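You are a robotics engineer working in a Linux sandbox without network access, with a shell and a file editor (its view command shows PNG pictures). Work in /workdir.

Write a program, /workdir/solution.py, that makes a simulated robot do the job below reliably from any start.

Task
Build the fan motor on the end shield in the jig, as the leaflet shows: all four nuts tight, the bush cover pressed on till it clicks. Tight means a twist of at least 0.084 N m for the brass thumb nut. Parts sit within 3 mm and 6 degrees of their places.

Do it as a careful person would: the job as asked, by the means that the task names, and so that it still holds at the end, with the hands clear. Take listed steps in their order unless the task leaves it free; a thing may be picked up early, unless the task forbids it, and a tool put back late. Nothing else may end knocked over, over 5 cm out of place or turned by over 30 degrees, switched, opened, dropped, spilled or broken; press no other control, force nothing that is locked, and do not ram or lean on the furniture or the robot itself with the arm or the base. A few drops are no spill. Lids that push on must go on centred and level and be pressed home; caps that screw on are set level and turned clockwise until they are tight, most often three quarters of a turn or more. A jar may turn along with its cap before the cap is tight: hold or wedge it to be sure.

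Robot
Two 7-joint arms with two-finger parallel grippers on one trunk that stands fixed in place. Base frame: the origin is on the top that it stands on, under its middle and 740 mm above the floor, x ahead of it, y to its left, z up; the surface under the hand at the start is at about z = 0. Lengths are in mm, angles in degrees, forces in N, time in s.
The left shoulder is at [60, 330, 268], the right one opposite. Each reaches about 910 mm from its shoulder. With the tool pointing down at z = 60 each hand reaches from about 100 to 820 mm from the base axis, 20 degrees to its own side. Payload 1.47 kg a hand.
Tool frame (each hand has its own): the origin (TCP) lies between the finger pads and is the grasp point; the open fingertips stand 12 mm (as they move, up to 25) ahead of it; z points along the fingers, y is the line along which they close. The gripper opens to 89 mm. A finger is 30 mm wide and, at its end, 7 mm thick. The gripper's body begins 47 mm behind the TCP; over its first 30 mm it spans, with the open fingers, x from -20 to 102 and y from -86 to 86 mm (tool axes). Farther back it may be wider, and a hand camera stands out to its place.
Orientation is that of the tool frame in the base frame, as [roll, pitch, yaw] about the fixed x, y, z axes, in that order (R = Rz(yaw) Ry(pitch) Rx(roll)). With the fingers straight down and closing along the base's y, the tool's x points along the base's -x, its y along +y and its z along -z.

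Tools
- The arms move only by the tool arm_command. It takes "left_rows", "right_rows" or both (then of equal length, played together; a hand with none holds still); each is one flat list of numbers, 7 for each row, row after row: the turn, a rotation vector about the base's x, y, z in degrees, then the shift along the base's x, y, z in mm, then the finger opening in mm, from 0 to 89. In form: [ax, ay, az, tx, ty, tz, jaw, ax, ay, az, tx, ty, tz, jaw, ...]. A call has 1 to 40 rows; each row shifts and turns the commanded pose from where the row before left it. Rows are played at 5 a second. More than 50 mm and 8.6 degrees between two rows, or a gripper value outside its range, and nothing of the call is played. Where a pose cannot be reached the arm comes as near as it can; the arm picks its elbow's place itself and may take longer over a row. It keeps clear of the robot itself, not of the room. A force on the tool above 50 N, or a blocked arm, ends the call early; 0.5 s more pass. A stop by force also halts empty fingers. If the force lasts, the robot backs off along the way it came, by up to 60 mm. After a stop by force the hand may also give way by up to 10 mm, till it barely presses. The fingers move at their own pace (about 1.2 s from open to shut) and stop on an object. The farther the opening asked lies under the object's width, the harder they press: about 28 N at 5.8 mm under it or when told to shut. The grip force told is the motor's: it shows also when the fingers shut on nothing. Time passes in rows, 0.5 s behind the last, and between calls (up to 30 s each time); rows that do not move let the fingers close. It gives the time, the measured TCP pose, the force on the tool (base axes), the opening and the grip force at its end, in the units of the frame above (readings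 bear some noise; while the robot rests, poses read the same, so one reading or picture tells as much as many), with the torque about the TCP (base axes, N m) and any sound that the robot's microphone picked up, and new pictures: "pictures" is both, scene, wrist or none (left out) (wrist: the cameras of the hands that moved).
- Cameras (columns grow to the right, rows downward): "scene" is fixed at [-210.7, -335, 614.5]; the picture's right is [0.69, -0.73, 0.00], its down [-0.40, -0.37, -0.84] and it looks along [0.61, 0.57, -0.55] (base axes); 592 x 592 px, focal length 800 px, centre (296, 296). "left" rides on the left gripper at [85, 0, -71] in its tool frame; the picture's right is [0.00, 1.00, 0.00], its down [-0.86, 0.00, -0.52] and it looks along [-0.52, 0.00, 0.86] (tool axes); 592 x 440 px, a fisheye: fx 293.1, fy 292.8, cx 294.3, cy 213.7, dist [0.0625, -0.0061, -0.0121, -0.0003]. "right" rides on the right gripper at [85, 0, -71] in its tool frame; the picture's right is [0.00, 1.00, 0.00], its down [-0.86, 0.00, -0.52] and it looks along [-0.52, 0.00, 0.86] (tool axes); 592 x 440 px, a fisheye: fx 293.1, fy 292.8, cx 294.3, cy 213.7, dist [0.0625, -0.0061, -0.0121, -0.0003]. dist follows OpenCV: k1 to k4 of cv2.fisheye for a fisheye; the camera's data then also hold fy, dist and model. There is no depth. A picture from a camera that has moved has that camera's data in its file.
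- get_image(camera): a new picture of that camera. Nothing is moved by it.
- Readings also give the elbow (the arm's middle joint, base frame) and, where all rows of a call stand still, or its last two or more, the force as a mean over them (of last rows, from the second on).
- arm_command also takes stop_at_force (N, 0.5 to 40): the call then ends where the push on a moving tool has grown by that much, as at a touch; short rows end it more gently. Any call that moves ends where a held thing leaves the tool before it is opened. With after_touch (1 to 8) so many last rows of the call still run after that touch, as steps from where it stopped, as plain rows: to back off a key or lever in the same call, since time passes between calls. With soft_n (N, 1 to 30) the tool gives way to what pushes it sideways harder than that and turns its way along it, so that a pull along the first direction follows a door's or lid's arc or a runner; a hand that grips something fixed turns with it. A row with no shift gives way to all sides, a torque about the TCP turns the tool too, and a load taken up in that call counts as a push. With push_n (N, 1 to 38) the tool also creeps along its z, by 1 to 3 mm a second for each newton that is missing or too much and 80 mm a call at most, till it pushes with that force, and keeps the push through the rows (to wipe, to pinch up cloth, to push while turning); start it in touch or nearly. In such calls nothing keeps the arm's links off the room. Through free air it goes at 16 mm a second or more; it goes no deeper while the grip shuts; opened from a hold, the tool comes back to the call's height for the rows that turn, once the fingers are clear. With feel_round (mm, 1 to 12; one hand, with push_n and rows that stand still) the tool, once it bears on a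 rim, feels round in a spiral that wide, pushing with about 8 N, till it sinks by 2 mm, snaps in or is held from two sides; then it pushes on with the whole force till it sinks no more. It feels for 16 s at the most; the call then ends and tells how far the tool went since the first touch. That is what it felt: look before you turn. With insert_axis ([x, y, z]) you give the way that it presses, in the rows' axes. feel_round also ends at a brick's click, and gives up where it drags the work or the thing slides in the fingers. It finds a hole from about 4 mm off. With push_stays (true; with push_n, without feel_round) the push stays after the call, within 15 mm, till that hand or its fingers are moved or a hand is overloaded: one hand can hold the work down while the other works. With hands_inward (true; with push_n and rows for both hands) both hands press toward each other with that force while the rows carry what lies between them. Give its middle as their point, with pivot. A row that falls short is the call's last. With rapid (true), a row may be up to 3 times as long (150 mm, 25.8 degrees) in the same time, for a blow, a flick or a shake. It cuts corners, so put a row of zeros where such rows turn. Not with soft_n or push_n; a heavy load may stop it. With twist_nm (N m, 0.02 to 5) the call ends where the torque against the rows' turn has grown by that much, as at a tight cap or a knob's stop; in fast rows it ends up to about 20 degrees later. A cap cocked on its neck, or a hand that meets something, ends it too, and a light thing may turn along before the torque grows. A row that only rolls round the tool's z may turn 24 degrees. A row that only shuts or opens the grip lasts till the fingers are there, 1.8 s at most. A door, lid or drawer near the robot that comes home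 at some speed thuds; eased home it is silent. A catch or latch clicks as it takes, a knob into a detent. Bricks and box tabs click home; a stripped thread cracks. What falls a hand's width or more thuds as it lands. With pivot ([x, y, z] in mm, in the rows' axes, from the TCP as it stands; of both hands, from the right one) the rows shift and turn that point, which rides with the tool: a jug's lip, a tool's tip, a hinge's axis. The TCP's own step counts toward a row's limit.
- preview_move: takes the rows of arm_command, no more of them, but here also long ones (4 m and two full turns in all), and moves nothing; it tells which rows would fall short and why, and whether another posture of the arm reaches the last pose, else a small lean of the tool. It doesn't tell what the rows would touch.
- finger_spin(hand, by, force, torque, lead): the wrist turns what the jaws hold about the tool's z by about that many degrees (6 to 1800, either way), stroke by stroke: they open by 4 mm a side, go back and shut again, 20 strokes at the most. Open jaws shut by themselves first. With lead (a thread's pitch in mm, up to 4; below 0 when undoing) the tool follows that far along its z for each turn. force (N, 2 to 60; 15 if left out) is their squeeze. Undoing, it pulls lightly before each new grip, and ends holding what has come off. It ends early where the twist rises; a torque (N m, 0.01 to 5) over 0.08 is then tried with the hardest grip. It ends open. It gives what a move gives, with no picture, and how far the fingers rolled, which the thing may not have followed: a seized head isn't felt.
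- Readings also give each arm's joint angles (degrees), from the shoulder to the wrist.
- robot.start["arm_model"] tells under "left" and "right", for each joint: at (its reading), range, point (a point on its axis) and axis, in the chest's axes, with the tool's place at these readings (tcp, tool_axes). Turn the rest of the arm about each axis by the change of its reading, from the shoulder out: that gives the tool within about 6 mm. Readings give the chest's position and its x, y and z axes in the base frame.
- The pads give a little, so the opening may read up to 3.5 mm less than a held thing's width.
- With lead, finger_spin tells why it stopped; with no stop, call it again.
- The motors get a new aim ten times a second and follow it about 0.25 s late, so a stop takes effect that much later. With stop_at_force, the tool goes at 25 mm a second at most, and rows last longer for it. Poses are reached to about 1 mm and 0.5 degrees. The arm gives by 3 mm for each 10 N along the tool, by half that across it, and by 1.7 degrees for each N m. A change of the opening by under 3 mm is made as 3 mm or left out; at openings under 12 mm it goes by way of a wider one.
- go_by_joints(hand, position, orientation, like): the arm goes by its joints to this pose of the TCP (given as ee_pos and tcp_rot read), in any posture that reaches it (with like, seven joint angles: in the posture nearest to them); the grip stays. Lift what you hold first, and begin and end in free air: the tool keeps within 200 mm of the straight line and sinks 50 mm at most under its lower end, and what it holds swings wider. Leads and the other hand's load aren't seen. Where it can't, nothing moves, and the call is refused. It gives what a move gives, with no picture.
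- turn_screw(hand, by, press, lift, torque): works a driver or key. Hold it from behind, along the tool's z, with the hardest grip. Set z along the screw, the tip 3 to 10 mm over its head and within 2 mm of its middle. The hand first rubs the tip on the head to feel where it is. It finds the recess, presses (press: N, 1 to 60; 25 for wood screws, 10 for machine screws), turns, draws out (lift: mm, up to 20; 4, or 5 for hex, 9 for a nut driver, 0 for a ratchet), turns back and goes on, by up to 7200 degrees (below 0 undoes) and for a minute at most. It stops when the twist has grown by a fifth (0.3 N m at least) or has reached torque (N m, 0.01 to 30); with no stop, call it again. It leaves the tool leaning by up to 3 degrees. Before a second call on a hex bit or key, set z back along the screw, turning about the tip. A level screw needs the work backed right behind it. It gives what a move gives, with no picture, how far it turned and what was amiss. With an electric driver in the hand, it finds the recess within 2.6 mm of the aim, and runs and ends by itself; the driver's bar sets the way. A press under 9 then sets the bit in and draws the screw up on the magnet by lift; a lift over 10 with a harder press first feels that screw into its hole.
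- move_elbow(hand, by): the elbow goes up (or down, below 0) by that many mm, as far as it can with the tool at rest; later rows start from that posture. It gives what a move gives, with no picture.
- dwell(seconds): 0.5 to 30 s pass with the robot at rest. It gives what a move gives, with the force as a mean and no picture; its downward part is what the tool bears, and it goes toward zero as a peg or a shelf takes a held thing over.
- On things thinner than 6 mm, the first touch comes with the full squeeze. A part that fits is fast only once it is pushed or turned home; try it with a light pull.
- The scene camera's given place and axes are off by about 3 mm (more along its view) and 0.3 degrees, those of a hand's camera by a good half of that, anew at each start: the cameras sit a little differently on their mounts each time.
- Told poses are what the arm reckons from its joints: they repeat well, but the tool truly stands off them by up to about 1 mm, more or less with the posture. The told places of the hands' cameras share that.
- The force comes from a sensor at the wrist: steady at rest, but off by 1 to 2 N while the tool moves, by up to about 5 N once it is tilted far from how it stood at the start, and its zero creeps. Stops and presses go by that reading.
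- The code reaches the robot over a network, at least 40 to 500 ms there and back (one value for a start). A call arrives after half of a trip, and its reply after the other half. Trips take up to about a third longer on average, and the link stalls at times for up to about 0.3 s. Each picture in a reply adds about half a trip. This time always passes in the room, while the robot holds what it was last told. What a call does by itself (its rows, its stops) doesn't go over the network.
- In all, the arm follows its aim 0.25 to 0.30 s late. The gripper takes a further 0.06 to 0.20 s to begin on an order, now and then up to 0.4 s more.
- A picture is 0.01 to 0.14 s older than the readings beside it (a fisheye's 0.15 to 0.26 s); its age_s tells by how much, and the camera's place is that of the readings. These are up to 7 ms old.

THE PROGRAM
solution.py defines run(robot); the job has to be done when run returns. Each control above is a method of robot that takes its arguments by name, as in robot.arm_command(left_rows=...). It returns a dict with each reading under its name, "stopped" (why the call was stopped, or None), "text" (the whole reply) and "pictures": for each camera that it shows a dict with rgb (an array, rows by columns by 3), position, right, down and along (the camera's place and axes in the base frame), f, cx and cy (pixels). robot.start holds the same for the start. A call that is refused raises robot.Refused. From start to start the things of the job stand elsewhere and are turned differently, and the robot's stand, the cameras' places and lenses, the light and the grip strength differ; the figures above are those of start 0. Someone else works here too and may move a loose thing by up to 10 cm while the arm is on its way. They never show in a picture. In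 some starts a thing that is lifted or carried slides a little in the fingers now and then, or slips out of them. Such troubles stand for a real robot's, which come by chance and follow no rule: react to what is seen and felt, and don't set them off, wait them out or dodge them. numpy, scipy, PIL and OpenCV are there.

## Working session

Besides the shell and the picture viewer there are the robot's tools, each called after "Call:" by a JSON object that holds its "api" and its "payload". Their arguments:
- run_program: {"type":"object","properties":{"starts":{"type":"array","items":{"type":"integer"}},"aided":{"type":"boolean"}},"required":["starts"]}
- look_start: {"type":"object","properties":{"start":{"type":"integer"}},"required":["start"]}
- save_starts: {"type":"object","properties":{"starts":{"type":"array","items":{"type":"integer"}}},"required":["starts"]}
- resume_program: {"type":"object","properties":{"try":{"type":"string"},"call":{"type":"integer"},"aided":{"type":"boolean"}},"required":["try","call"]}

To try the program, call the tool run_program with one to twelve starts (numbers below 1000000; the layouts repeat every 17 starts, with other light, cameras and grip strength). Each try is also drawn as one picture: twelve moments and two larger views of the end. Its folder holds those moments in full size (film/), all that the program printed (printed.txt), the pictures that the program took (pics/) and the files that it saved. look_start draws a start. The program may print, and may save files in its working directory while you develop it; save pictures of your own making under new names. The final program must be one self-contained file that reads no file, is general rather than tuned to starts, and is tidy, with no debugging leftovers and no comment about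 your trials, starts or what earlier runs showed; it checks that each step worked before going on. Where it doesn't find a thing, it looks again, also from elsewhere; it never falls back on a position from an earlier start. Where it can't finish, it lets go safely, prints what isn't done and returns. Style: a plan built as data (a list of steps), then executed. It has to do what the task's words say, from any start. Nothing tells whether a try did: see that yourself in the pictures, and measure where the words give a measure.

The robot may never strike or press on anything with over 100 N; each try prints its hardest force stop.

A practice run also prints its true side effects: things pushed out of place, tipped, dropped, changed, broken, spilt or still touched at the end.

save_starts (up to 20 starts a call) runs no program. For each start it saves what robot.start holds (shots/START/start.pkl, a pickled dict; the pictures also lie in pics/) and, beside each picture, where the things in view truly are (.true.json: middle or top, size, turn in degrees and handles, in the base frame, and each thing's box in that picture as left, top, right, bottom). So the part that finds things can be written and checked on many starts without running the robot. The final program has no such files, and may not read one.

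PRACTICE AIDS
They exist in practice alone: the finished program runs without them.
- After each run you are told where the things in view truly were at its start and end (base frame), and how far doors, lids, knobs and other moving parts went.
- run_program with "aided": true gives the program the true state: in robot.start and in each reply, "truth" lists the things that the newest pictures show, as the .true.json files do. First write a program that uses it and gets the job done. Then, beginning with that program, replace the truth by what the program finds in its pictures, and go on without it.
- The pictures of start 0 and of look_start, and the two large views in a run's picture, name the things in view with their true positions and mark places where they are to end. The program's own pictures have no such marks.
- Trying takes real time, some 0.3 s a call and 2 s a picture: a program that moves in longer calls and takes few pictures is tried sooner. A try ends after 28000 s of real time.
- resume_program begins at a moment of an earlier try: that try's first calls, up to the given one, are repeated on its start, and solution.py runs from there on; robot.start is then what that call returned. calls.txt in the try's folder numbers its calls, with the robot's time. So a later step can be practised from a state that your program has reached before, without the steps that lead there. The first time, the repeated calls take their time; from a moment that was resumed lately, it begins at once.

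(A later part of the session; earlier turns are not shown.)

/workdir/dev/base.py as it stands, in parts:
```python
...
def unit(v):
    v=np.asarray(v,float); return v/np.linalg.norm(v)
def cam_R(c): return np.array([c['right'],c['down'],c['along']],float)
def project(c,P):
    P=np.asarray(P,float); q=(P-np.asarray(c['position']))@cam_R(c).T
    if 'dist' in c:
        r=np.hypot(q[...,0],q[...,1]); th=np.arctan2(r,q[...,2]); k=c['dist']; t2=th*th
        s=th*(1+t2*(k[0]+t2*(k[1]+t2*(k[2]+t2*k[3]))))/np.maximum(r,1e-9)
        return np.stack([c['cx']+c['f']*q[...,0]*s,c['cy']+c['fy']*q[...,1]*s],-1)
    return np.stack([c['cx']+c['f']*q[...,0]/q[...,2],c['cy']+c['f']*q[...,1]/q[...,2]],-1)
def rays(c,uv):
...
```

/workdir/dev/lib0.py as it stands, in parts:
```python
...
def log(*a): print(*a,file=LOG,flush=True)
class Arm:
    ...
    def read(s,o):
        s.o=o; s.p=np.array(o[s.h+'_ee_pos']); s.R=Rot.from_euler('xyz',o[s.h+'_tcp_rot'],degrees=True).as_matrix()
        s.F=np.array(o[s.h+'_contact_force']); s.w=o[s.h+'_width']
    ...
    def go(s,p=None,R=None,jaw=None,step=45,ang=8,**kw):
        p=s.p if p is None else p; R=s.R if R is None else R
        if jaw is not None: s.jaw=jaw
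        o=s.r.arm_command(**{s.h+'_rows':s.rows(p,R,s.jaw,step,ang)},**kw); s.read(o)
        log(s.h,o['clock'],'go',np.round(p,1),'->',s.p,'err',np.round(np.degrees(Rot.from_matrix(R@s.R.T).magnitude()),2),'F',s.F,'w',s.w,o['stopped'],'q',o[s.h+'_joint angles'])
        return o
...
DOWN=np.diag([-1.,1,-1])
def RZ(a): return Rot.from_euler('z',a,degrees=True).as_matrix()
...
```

View /workdir/dev/a.png

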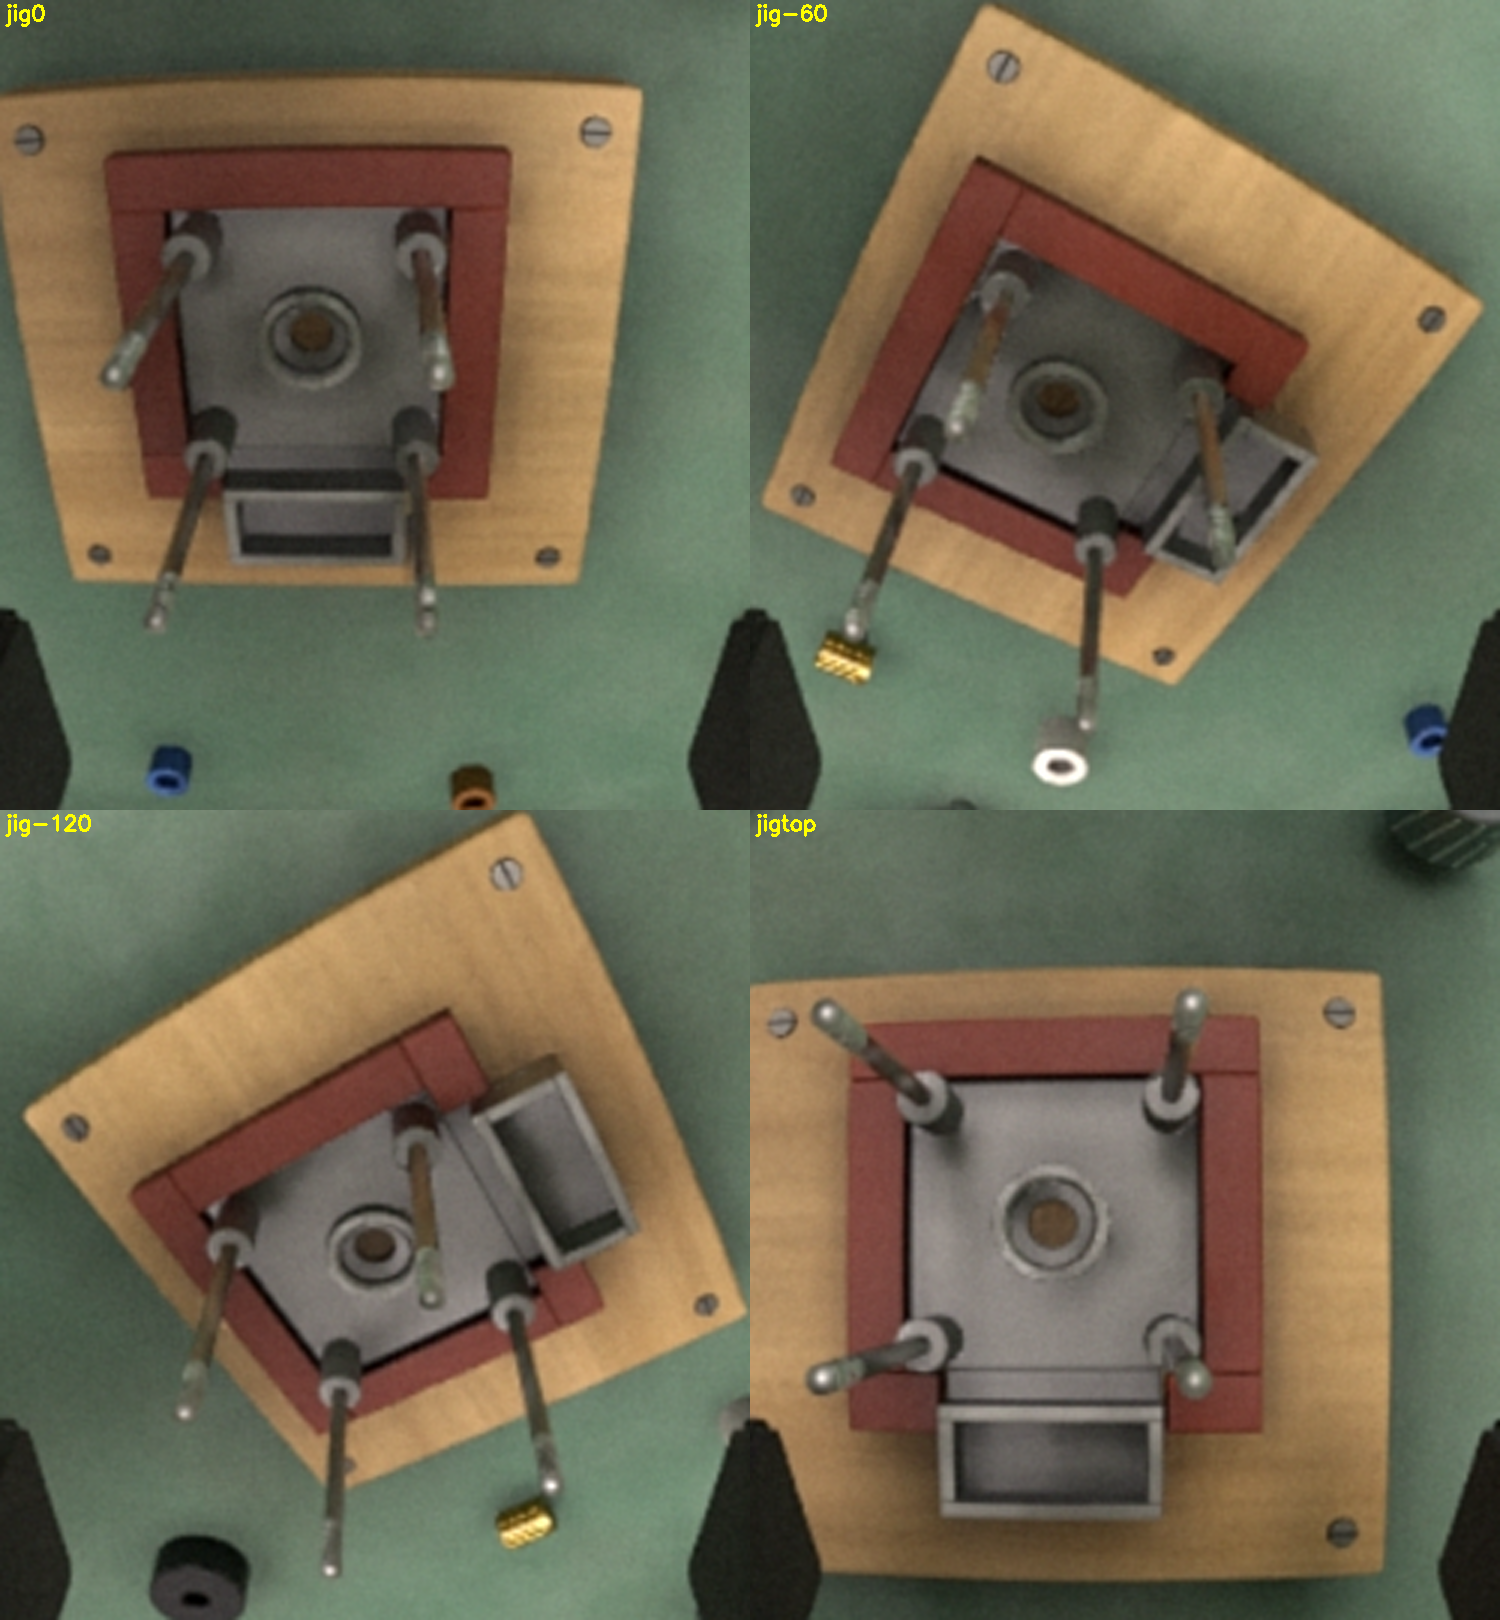

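View /workdir/dev/b.png

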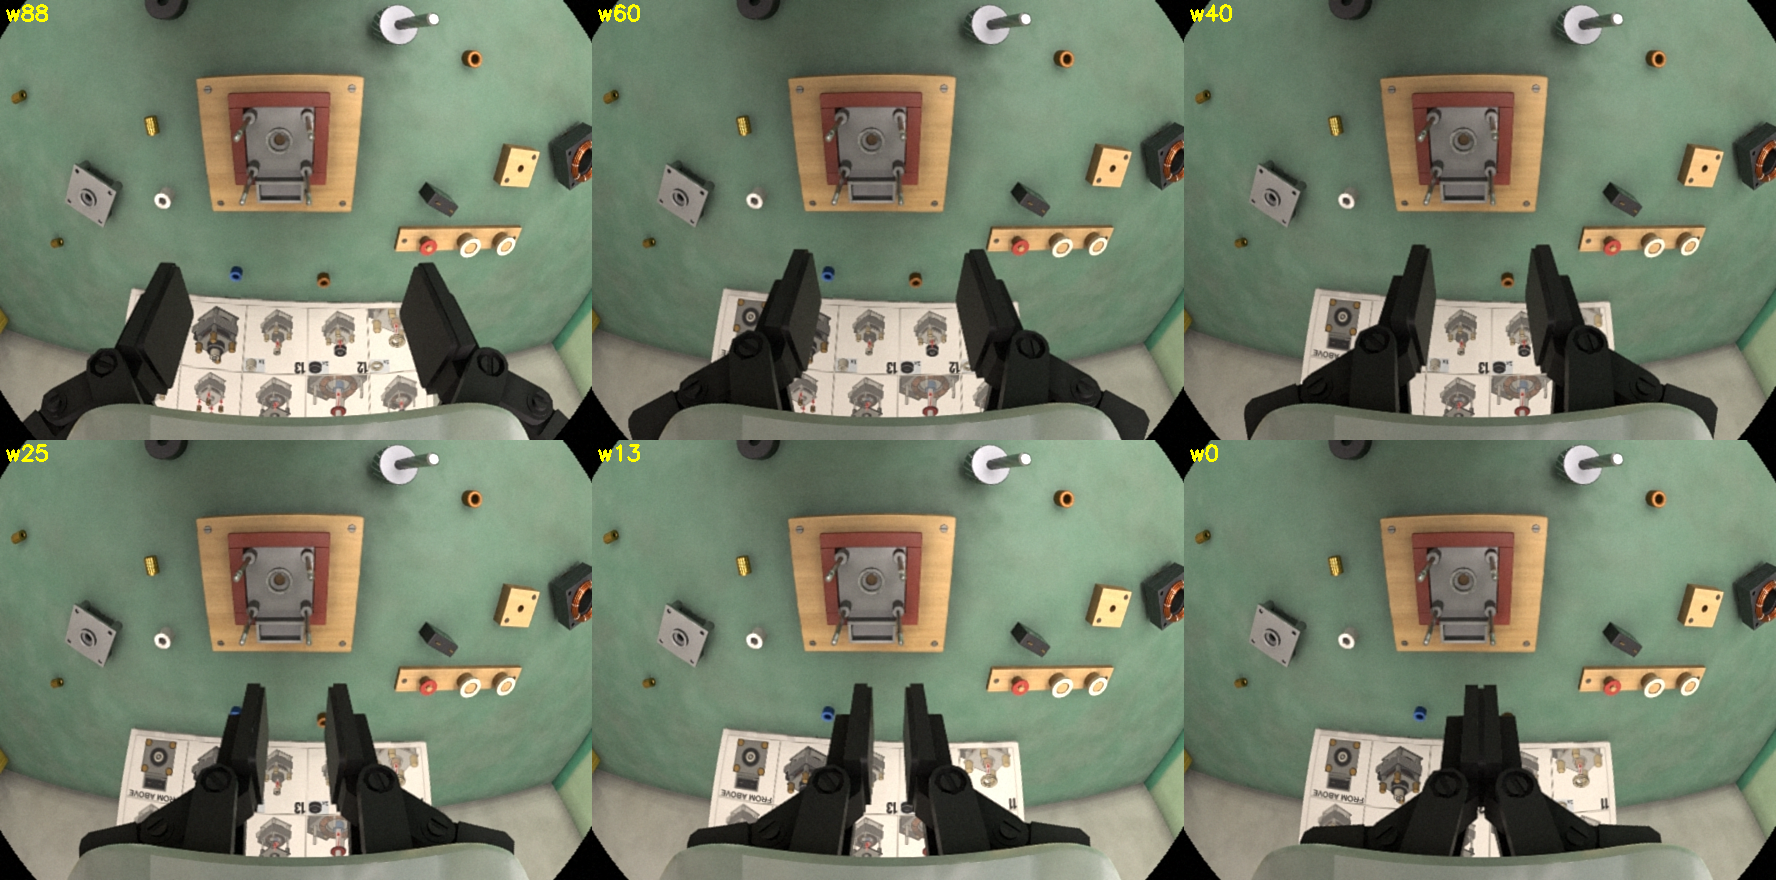

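View /workdir/dev/c.png

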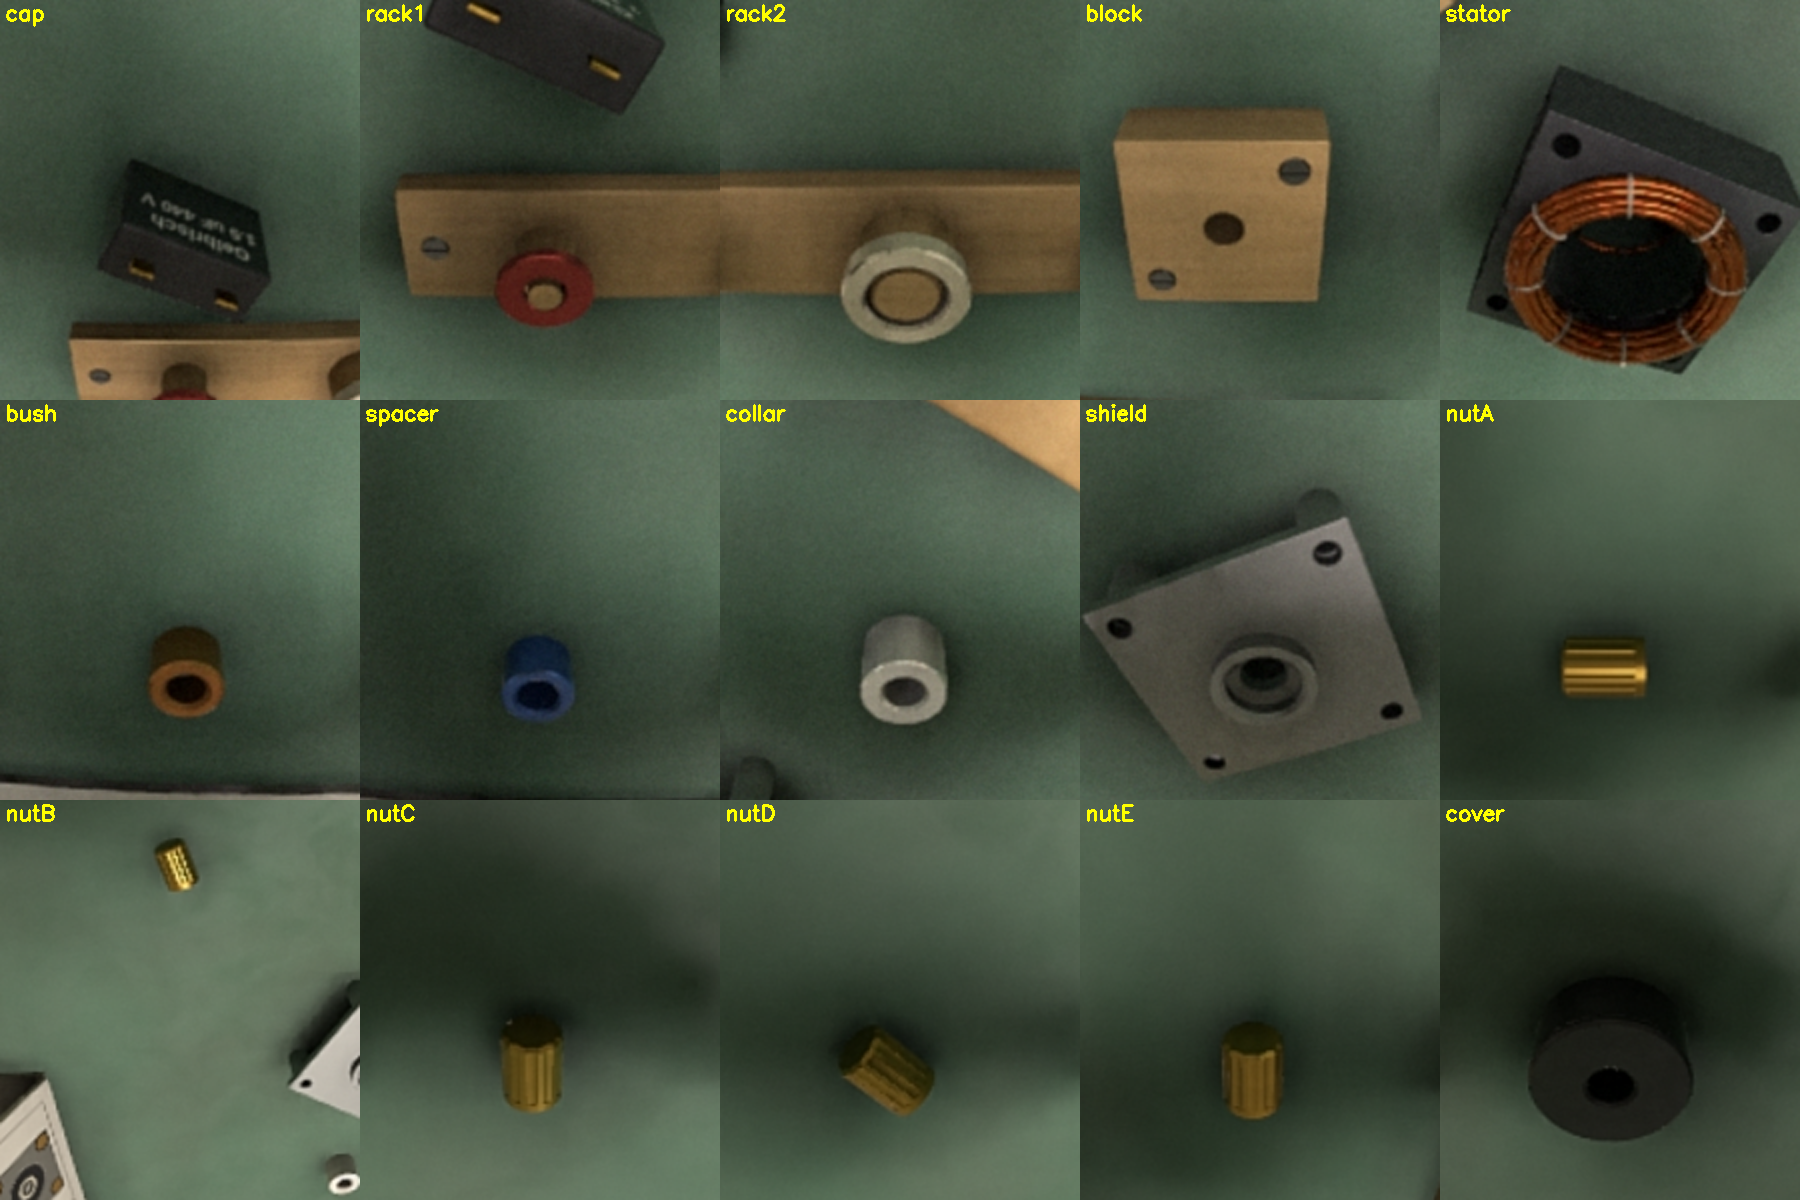

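```bash
cd /workdir; D=runs/003_start0; cut -c1-200 $D/log.txt | tail -21; python3 - <<'E'
import sys; sys.path.insert(0,'dev')
from base import *
P=pickle.load(open('runs/003_start0/P.pkl','rb'))
for n in ('jig0','jig-60','jig-120','jigtop','nutA','nutC'):
    c=P[n]; print(n,(c['position']-c['tcp'])@c['R'],(cam_R(c)@c['R']).round(4).tolist(),c['age_s'])
print(P['jig0']['truth'][0], len(P['jig0']['truth']), [t['name'] for t in P['jig0']['truth']])
E
```

```text
left 131.8 go [356.6  48.4 200. ] -> [356.1  47.8 200.8] err 0.2 F [ 0.2  0.  -0.2] w 87.6 None q [-34.6, -32.6, 69.6, 130.1, 33.4, 66.7, 136.7]
left 135.0 go [300 400 250] -> [300.  400.1 249.7] err 0.57 F [ 0.1  0.  -0.2] w 87.6 None q [-49.2, -52.4, 24.4, 150.6, 19.7, 79.5, 143.0]
right 136.7 go [ 300.5 -298.8  150. ] -> [ 300.9 -299.4  150.4] err 0.14 F [ 0.1  0.1 -0.1] w 88.8 None q [20.2, -44.3, -13.6, 165.8, -11.1, 58.3, -163.7]
right 140.1 go [435 -57 150] -> [434.3 -58.4 149.3] err 0.17 F [ 0.1 -0.1 -0.3] w 88.8 None q [38.5, 4.2, -2.5, 125.8, 0.1, 50.0, -157.0]
right 142.5 go [435 -57  32] -> [436.6 -55.8  31.6] err 0.25 F [ 0.2  0.  -0.2] w 88.8 None q [37.3, 18.6, -1.1, 129.6, 0.5, 31.6, -157.0]
right 144.7 go [436.6 -55.8 150. ] -> [435.  -56.  149.9] err 0.14 F [ 0.   0.  -0.6] w 88.8 None q [36.2, 4.4, 0.0, 125.3, -0.2, 50.1, -156.6]
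right 149.8 go [435 -57 150] -> [436.1 -57.2 149.6] err 20.7 F [ 0.2 -0.2 -0.4] w 88.8 None q [-28.2, 102.0, 116.5, 117.6, -88.6, 119.1, -175.3]
right 151.2 go [435 -57  32] -> [436.1 -57.1 149.7] err 20.7 F [ 0.1 -0.1 -0.2] w 88.8 None q [-28.3, 101.9, 116.5, 117.6, -88.5, 119.0, -175.4]
right 153.0 go [436.1 -57.1 150. ] -> [436.1 -57.1 149.7] err 0.0 F [ 0.2 -0.2 -0.3] w 88.8 None q [-28.3, 101.9, 116.5, 117.6, -88.5, 119.0, -175.4]
right 155.1 go [231 -35 150] -> [229.9 -36.  150.3] err 0.22 F [-0.1 -0.1 -0.5] w 88.8 None q [-23.9, 100.1, 116.3, 141.6, -75.0, 114.2, -157.4]
right 156.8 go [231 -35  32] -> [231.8 -34.7  32.1] err 0.14 F [ 0.  -0.1 -0.3] w 88.8 None q [-33.0, 98.6, 93.4, 147.7, -91.7, 99.0, -161.6]
right 159.0 go [231.8 -34.7 150. ] -> [231.7 -34.6 150.3] err 0.22 F [ 0.3 -0.2 -0.5] w 88.8 None q [-27.3, 93.5, 114.3, 142.0, -72.6, 107.3, -159.3]
right 162.0 go [231 -35 150] -> [230.7 -35.5 148.7] err 0.17 F [ 0.1  0.1 -0.2] w 88.8 None q [-29.9, 87.8, 112.9, 142.6, -70.3, 101.9, -115.7]
right 163.8 go [231 -35  32] -> [230.7 -35.2  32.1] err 0.36 F [0.5 0.  0.2] w 88.8 None q [-33.5, 93.3, 92.5, 147.9, -89.6, 94.0, -116.9]
right 166.0 go [230.7 -35.2 150. ] -> [230.7 -34.1 150.3] err 0.17 F [ 0.1  0.  -0.6] w 88.8 None q [-29.5, 88.7, 113.2, 142.4, -70.5, 102.5, -116.1]
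right 168.4 go [286 140 150] -> [286.  140.1 150. ] err 0.59 F [ 0.1 -0.3 -0.3] w 88.8 None q [0.5, 76.5, 99.5, 105.5, -74.1, 95.8, -73.8]
right 170.0 go [286 140  32] -> [286.1 139.6  32.2] err 0.42 F [ 0.2 -0.3 -0.5] w 88.8 None q [-0.9, 84.4, 88.0, 110.5, -85.4, 85.8, -72.5]
right 172.2 go [286.1 139.6 150. ] -> [286.3 139.5 150.5] err 0.0 F [ 0.1  0.  -0.8] w 88.8 None q [-0.4, 76.9, 99.9, 106.5, -74.6, 95.0, -73.9]
right 176.2 go [174 169 150] -> [176.4 168.5 150.3] err 2.5 F [ 0.2 -0.2 -0.4] w 88.8 None q [12.1, 81.8, 103.4, 108.1, -78.0, 99.9, -165.3]
right 177.8 go [174 169  36] -> [173.8 168.6  35.3] err 0.22 F [ 0.3  0.1 -0.6] w 88.8 None q [10.9, 89.4, 91.7, 112.2, -88.7, 91.6, -166.8]
right 179.9 go [173.8 168.6 200. ] -> [174.3 168.5 145.6] err 0.17 F [ 0.3 -0.1 -0.5] w 88.8 None q [12.3, 82.2, 102.9, 108.3, -78.3, 99.8, -167.4]
jig0 [ 8.58659134e+01  4.92257276e-02 -6.96513639e+01] [[-0.0008, 1.0, 0.0022], [-0.8541, 0.0005, -0.5202], [-0.5202, -0.0022, 0.8541]] 0.227
jig-60 [ 85.22479945  -0.8814617  -70.2963483 ] [[0.0018, 1.0, -0.0017], [-0.8548, 0.0006, -0.519], [-0.519, 0.0024, 0.8548]] 0.234
jig-120 [ 84.98061812  -0.77693304 -69.94591424] [[0.0017, 1.0, -0.0023], [-0.8563, 0.0003, -0.5164], [-0.5164, 0.0028, 0.8563]] 0.241
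jigtop [ 85.31807831  -0.51742807 -68.9856346 ] [[-0.0008, 1.0, 0.0005], [-0.8548, -0.0004, -0.519], [-0.519, -0.0008, 0.8548]] 0.238
nutA [ 84.67335471   0.37550336 -70.7486537 ] [[0.0004, 1.0, 0.0005], [-0.855, 0.0006, -0.5188], [-0.5187, -0.0002, 0.8549]] 0.198
nutC [ 84.39097844  -0.30428097 -70.6006386 ] [[-0.001, 1.0, 0.002], [-0.8556, 0.0002, -0.5177], [-0.5177, -0.0022, 0.8556]] 0.171
{'name': 'bronze bush', 'centre': [481.0, 313.0, 7.0], 'size': [16.0, 16.0, 13.0], 'yaw': 42.0, 'tilt': 0, 'foot_top_z': [0.0, 13.0]} 16 ['bronze bush', 'felt oil ring', 'bronze bush', 'felt oil ring', 'wound stator', 'cage rotor', 'blue spacer', 'red fibre washer', 'front end shield', 'white shaft collar', 'box capacitor', 'brass thumb nut', 'brass thumb nut', 'brass thumb nut', 'brass thumb nut', 'black bush cover']
```

```bash
cd /workdir; python3 - <<'E'
import sys; sys.path.insert(0,'dev')
from base import *
np.set_printoptions(precision=2,suppress=True)
s=pickle.load(open('shots/0/start.pkl','rb'))
for h in ('left','right'):
    m=s['arm_model'][h]; pts=np.array(m['point']); ax=np.array(m['axis']); tcp=np.array(m['tcp']); T=np.array(m['tool_axes'])
    for i in range(7):
        R=Rot.from_rotvec(-np.radians(m['at'][i])*ax[i]).as_matrix()
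        pts[i+1:]=(pts[i+1:]-pts[i])@R.T+pts[i]; ax[i+1:]=ax[i+1:]@R.T; tcp=R@(tcp-pts[i])+pts[i]; T=T@R.T
    print(h);print(np.hstack([pts,ax]));print(tcp,T)
S={i:pickle.load(open(f'shots/{i}/start.pkl','rb'))['pictures']['scene'] for i in range(17)}
def tri(obs):
    A=np.zeros((3,3));b=np.zeros(3)
    for i,uv in obs:
        d=unit(rays(S[i],np.array(uv,float))); M=np.eye(3)-np.outer(d,d); A+=M; b+=M@S[i]['position']
    p=np.linalg.solve(A,b); return p,[np.round(project(S[i],p)-uv,1) for i,uv in obs]
print('bracket front-left',tri([(2,(199,455)),(12,(327,435)),(13,(152,394)),(9,(282,417)),(0,(218,513))]))
print('bracket front-right',tri([(2,(231,487)),(12,(365,436)),(13,(174,425)),(9,(319,417)),(0,(256,541))]))
for i in (12,13,9,2,6):
    print(i,project(S[i],[[0,0,0],[0,0,100],[60,330,0],[60,-330,0]]).round().tolist())
ims=[]
for i,box in ((5,(330,0,530,592)),(4,(330,0,530,592)),(8,(0,0,300,592)),(2,(0,250,300,592)),(13,(0,250,300,592))):
    im=S[i]['rgb'][...,::-1].copy()
    for z in range(0,700,100):
        for x in (-100,0,100):
            u=project(S[i],[x,0,z]); cv2.circle(im,tuple(int(v) for v in u),2,(0,0,255) if x==0 else (0,255,255),-1)
    im=im[:,box[0]:box[2]]; ims.append(im)
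cv2.imwrite('dev/a.png',np.hstack(ims))
E
```

```text
left
[[ 60.   330.     0.     0.     0.    -1.  ]
 [ 60.   330.     0.    -0.     1.     0.  ]
 [ 60.02 329.95 292.99  -0.    -0.    -1.  ]
 [112.53 330.02 293.03   0.     1.     0.  ]
 [ 35.05 330.05 635.56   0.     0.    -1.  ]
 [ 35.05 330.05 635.56   0.     1.    -0.  ]
 [-40.91 329.98 732.48   0.    -0.    -1.  ]]
[-40.88 329.9  882.28] [[-1. -0. -0.]
 [ 0. -1.  0.]
 [-0.  0.  1.]]
right
[[  60.   -330.      0.      0.      0.      1.  ]
 [  60.   -330.      0.      0.      1.      0.  ]
 [  59.97 -330.    293.07    0.     -0.      1.  ]
 [ 112.52 -330.01  293.01    0.      1.      0.  ]
 [  35.02 -330.01  635.47    0.     -0.      1.  ]
 [  35.02 -330.01  635.47    0.      1.      0.  ]
 [ -41.03 -329.97  732.52   -0.     -0.      1.  ]]
[ -41.02 -329.92  882.32] [[-1. -0. -0.]
 [ 0. -1. -0.]
 [-0. -0.  1.]]
bracket front-left (array([ 70.91,  19.22, 105.75]), [array([ 3.6, -2.1]), array([1. , 4.1]), array([-2. , -3.3]), array([-0.3, -2.9]), array([-1.2,  5.7])])
bracket front-right (array([ 70.37, -31.64, 108.96]), [array([ 3.7, -6. ]), array([2. , 6.5]), array([-3. , -5.1]), array([-1.3, -2.1]), array([ 4. , 10.3])])
12 [[335.0, 498.0], [339.0, 497.0], [111.0, 436.0], [567.0, 474.0]]
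13 [[124.0, 468.0], [108.0, 436.0], [50.0, 282.0], [315.0, 657.0]]
9 [[294.0, 472.0], [294.0, 466.0], [85.0, 428.0], [506.0, 437.0]]
2 [[179.0, 544.0], [167.0, 512.0], [47.0, 353.0], [440.0, 714.0]]
6 [[280.0, 482.0], [278.0, 478.0], [86.0, 371.0], [514.0, 518.0]]
```

View /workdir/dev/a.png

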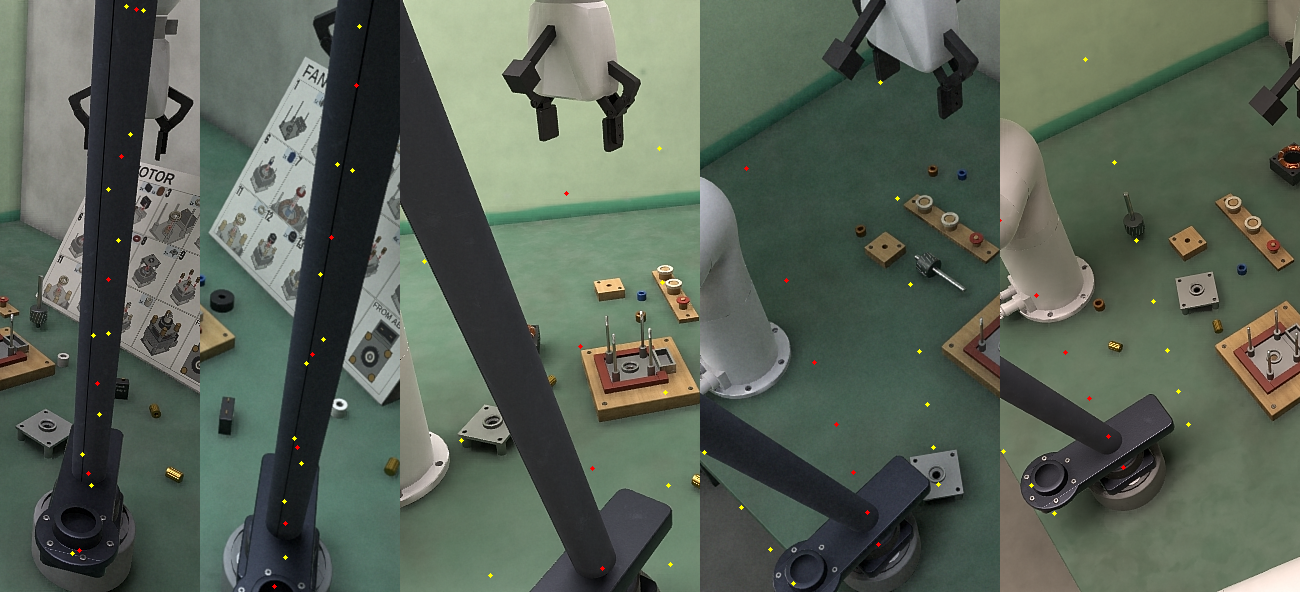

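```bash
cd /workdir; python3 - <<'E'
import sys; sys.path.insert(0,'dev')
from base import *
np.set_printoptions(precision=0,suppress=True)
S={i:pickle.load(open(f'shots/{i}/start.pkl','rb'))['pictures']['scene'] for i in range(17)}
X,Y=np.meshgrid(np.linspace(1100,-300,350),np.linspace(1000,-800,450),indexing='ij')
ims=[]
for i in (0,1,2,4,5,6,7,8,9,10,11,13):
    uv=project(S[i],np.stack([X,Y,0*X],-1)).astype(np.float32)
    im=cv2.remap(S[i]['rgb'],uv[...,0],uv[...,1],cv2.INTER_LINEAR)[...,::-1].copy()
    for x in range(-200,1100,200):
        for y in range(-800,1001,200): cv2.circle(im,(int((1000-y)/4),int((1100-x)/4)),2,(0,0,255) if x==0 or y==0 else (0,255,255),-1)
    cv2.putText(im,str(i),(5,20),0,.7,(0,255,255),2); ims.append(im)
cv2.imwrite('dev/a.png',np.vstack([np.hstack(ims[i:i+4]) for i in range(0,12,4)]))
for i in range(17):
    s=pickle.load(open(f'shots/{i}/start.pkl','rb')); print(i,s['left_ee_pos'],s['left_tcp_rot'],s['right_ee_pos'],s['right_tcp_rot'])
E
```

```text
0 [403.3, 497.8, 309.0] [-180.0, 0.0, 180.0] [463.5, 5.8, 288.7] [180.0, 0.0, 180.0]
1 [349.7, 176.1, 351.1] [-179.9, 0.0, -180.0] [549.2, -329.5, 215.6] [-180.0, 0.0, -179.9]
2 [325.2, 218.1, 362.9] [-180.0, 0.0, -179.9] [389.8, -33.2, 319.0] [-180.0, -0.1, -179.9]
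3 [418.7, 426.5, 282.6] [180.0, 0.0, -180.0] [462.5, 3.9, 300.1] [180.0, 0.0, -179.9]
4 [371.8, 275.8, 326.2] [180.0, 0.0, -179.9] [388.0, -50.3, 342.0] [180.0, 0.1, -179.9]
5 [426.6, 478.1, 266.0] [-179.9, 0.1, -180.0] [461.9, 24.8, 322.4] [180.0, -0.1, -180.0]
6 [381.0, 262.2, 286.6] [-180.0, 0.1, 179.8] [368.7, -131.8, 303.1] [-180.0, 0.0, -180.0]
7 [431.5, 472.5, 340.0] [-179.9, 0.0, -179.9] [460.2, 47.9, 263.1] [180.0, 0.0, -180.0]
8 [373.4, 273.5, 312.7] [180.0, 0.0, -180.0] [550.3, -19.2, 282.2] [180.0, -0.2, 179.9]
9 [362.6, 148.1, 359.6] [179.9, 0.0, 180.0] [428.2, -175.0, 269.4] [180.0, 0.0, -179.8]
10 [392.1, 492.7, 277.0] [-179.9, -0.1, -180.0] [462.6, 6.2, 324.3] [-180.0, 0.0, 180.0]
11 [363.8, 492.4, 341.4] [-180.0, -0.1, 180.0] [462.3, 26.4, 358.2] [-179.9, 0.0, 179.9]
12 [419.0, 484.8, 268.1] [-180.0, 0.0, -180.0] [462.3, -21.4, 329.0] [-180.0, 0.0, 179.9]
13 [386.3, 64.4, 339.2] [-180.0, 0.0, -180.0] [391.3, -247.7, 313.5] [-180.0, 0.1, 179.9]
14 [402.2, 498.6, 259.7] [180.0, 0.0, -180.0] [386.5, 63.0, 295.2] [180.0, 0.0, 180.0]
15 [344.2, 511.9, 368.7] [-180.0, 0.0, -180.0] [390.7, 29.8, 281.3] [180.0, 0.0, 179.9]
16 [412.0, 491.2, 317.2] [179.8, 0.0, 179.9] [462.6, -3.9, 305.0] [180.0, 0.0, -180.0]
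```

View /workdir/dev/a.png

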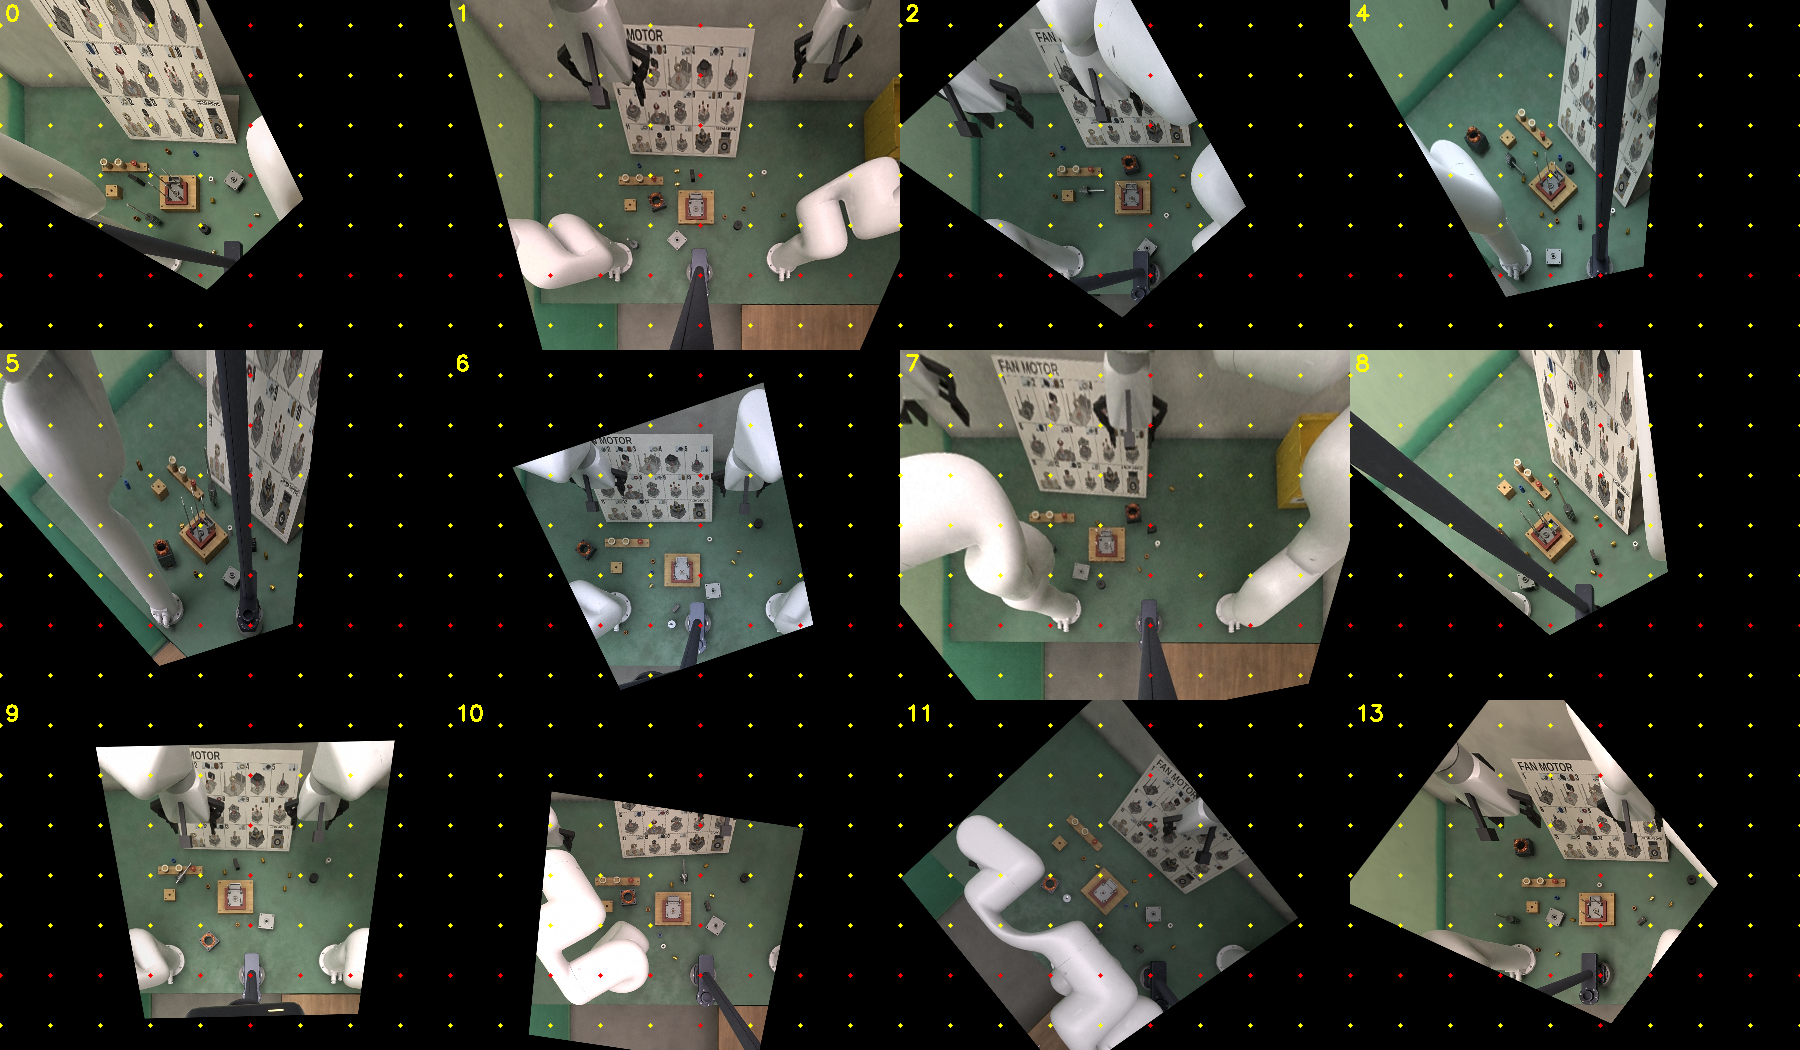

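```bash
cd /workdir; cat > dev/e3.py <<'E'
def run(robot):
    L=Arm(robot,'left'); R=Arm(robot,'right')
    R.go([300,-300,330],RZ(-60)@DOWN)
    L.go([330,280,330],RZ(-90)@DOWN)
    o=robot.get_image(camera='left'); log(list(o.keys())); log(o['text'])
    for p,Rt in (([100,256,30],RZ(-90)@DOWN),([75,-26,30],RZ(-20)@DOWN),([900,0,100],RZ(-90)@DOWN),([330,280,330],RZ(60)@DOWN),([310,-250,330],RZ(-90)@DOWN),([330,280,-50],RZ(-90)@DOWN),([330,280,130],RZ(-90)@DOWN)):
        rv=Rot.from_matrix(Rt@L.R.T).as_rotvec(degrees=True)
        o=robot.preview_move(left_rows=[float(x) for x in [*rv,*(np.array(p)-L.p),50]]); log(p,{k:v for k,v in o.items()})
    C=np.array([330,280,330.])
    def rel(d,n,still=0,**kw):
        nonlocal C
        C=C+d
        o=robot.arm_command(left_rows=[float(x) for x in [0,0,0,*(np.array(d)/n),50]*n+[0,0,0,0,0,0,50]*still],**kw); L.read(o)
        log(o['clock'],d,n,still,kw,'err',(L.p-C).round(1),L.o['left_tcp_rot'])
        o=robot.dwell(seconds=0.5); L.read(o); log('     after dwell',(L.p-C).round(1))
    rel([0,0,-150],4); rel([0,0,-20],1);rel([0,0,-20],4);rel([0,0,-20],10);rel([0,0,-20],1,3)
    rel([0,0,40],1,3);rel([0,0,-5],5);rel([0,0,-5],5);rel([0,0,-5],1,stop_at_force=5);rel([0,0,-10],5,stop_at_force=5)
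    rel([3,0,0],6);rel([0,3,0],6);rel([-3,0,0],6);rel([0,-3,0],6)
    for i in range(6): rel([0.4,0,0],1,2)
    for i in range(6): rel([0,0.4,0],1,2)
    log(L.o['text'])
    o=robot.go_by_joints(hand='left',position=[350,250,300],orientation=[180,0,0],like=[10,-30,0,140,0,70,0]); L.read(o); log(o['text'])
    o=robot.finger_spin(hand='left',by=200,force=15,torque=0.1,lead=0.7); L.read(o); log(o['text']); log(list(o.keys()))
E
cat dev/base.py dev/lib0.py dev/e3.py > solution.py
```

```text
(no output)
```

Call:
{"api": "run_program", "payload": {"starts": [3]}}

```text
start 3: the program ran to its end; ended at 77 s after 64 calls; force stops 0; side effects: none; picture: runs/004_start3/film.png
truly, at the start (base frame, mm): bronze bush middle [418.0, 159.0, 7.0], turned -42.0 degrees; felt oil ring middle [370.0, 489.0, 23.0], turned -97.0 degrees; bronze bush middle [175.0, 231.0, 7.0], turned -97.0 degrees; felt oil ring middle [370.0, 434.0, 23.0], turned -90.0 degrees; wound stator middle [462.0, 530.0, 21.0], turned 55.0 degrees; cage rotor middle [310.0, 473.0, 50.0], turned 69.0 degrees; blue spacer middle [416.0, 230.0, 6.0], turned -9.0 degrees; red fibre washer middle [370.0, 379.0, 22.0], turned -90.0 degrees; front end shield middle [238.0, 379.0, 13.0], turned -115.0 degrees; white shaft collar middle [259.0, 80.0, 8.0], turned 109.0 degrees; box capacitor middle [253.0, 33.0, 16.0], turned 31.0 degrees; brass thumb nut middle [393.0, 318.0, 7.0], turned -94.0 degrees; brass thumb nut middle [303.0, 86.0, 7.0], turned -172.0 degrees; brass thumb nut middle [102.0, 183.0, 7.0], turned -143.0 degrees; brass thumb nut middle [387.0, 67.0, 7.0], turned -97.0 degrees; black bush cover middle [396.0, -84.0, 8.0], turned 48.0 degrees
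truly, at the end (base frame, mm): bronze bush middle [418.0, 159.0, 7.0], turned -42.0 degrees; felt oil ring middle [370.0, 489.0, 23.0], turned -97.0 degrees; bronze bush middle [175.0, 231.0, 7.0], turned -97.0 degrees; felt oil ring middle [370.0, 434.0, 23.0], turned -90.0 degrees; wound stator middle [462.0, 530.0, 21.0], turned 55.0 degrees; cage rotor middle [310.0, 473.0, 50.0], turned 69.0 degrees; blue spacer middle [416.0, 230.0, 6.0], turned -9.0 degrees; red fibre washer middle [370.0, 379.0, 22.0], turned -90.0 degrees; front end shield middle [238.0, 379.0, 13.0], turned -115.0 degrees; white shaft collar middle [259.0, 80.0, 8.0], turned 109.0 degrees; box capacitor middle [253.0, 33.0, 16.0], turned 31.0 degrees; brass thumb nut middle [393.0, 318.0, 7.0], turned -94.0 degrees; brass thumb nut middle [303.0, 86.0, 7.0], turned -172.0 degrees; brass thumb nut middle [102.0, 183.0, 7.0], turned -143.0 degrees; brass thumb nut middle [387.0, 67.0, 7.0], turned -97.0 degrees; black bush cover middle [396.0, -84.0, 8.0], turned 48.0 degrees
```

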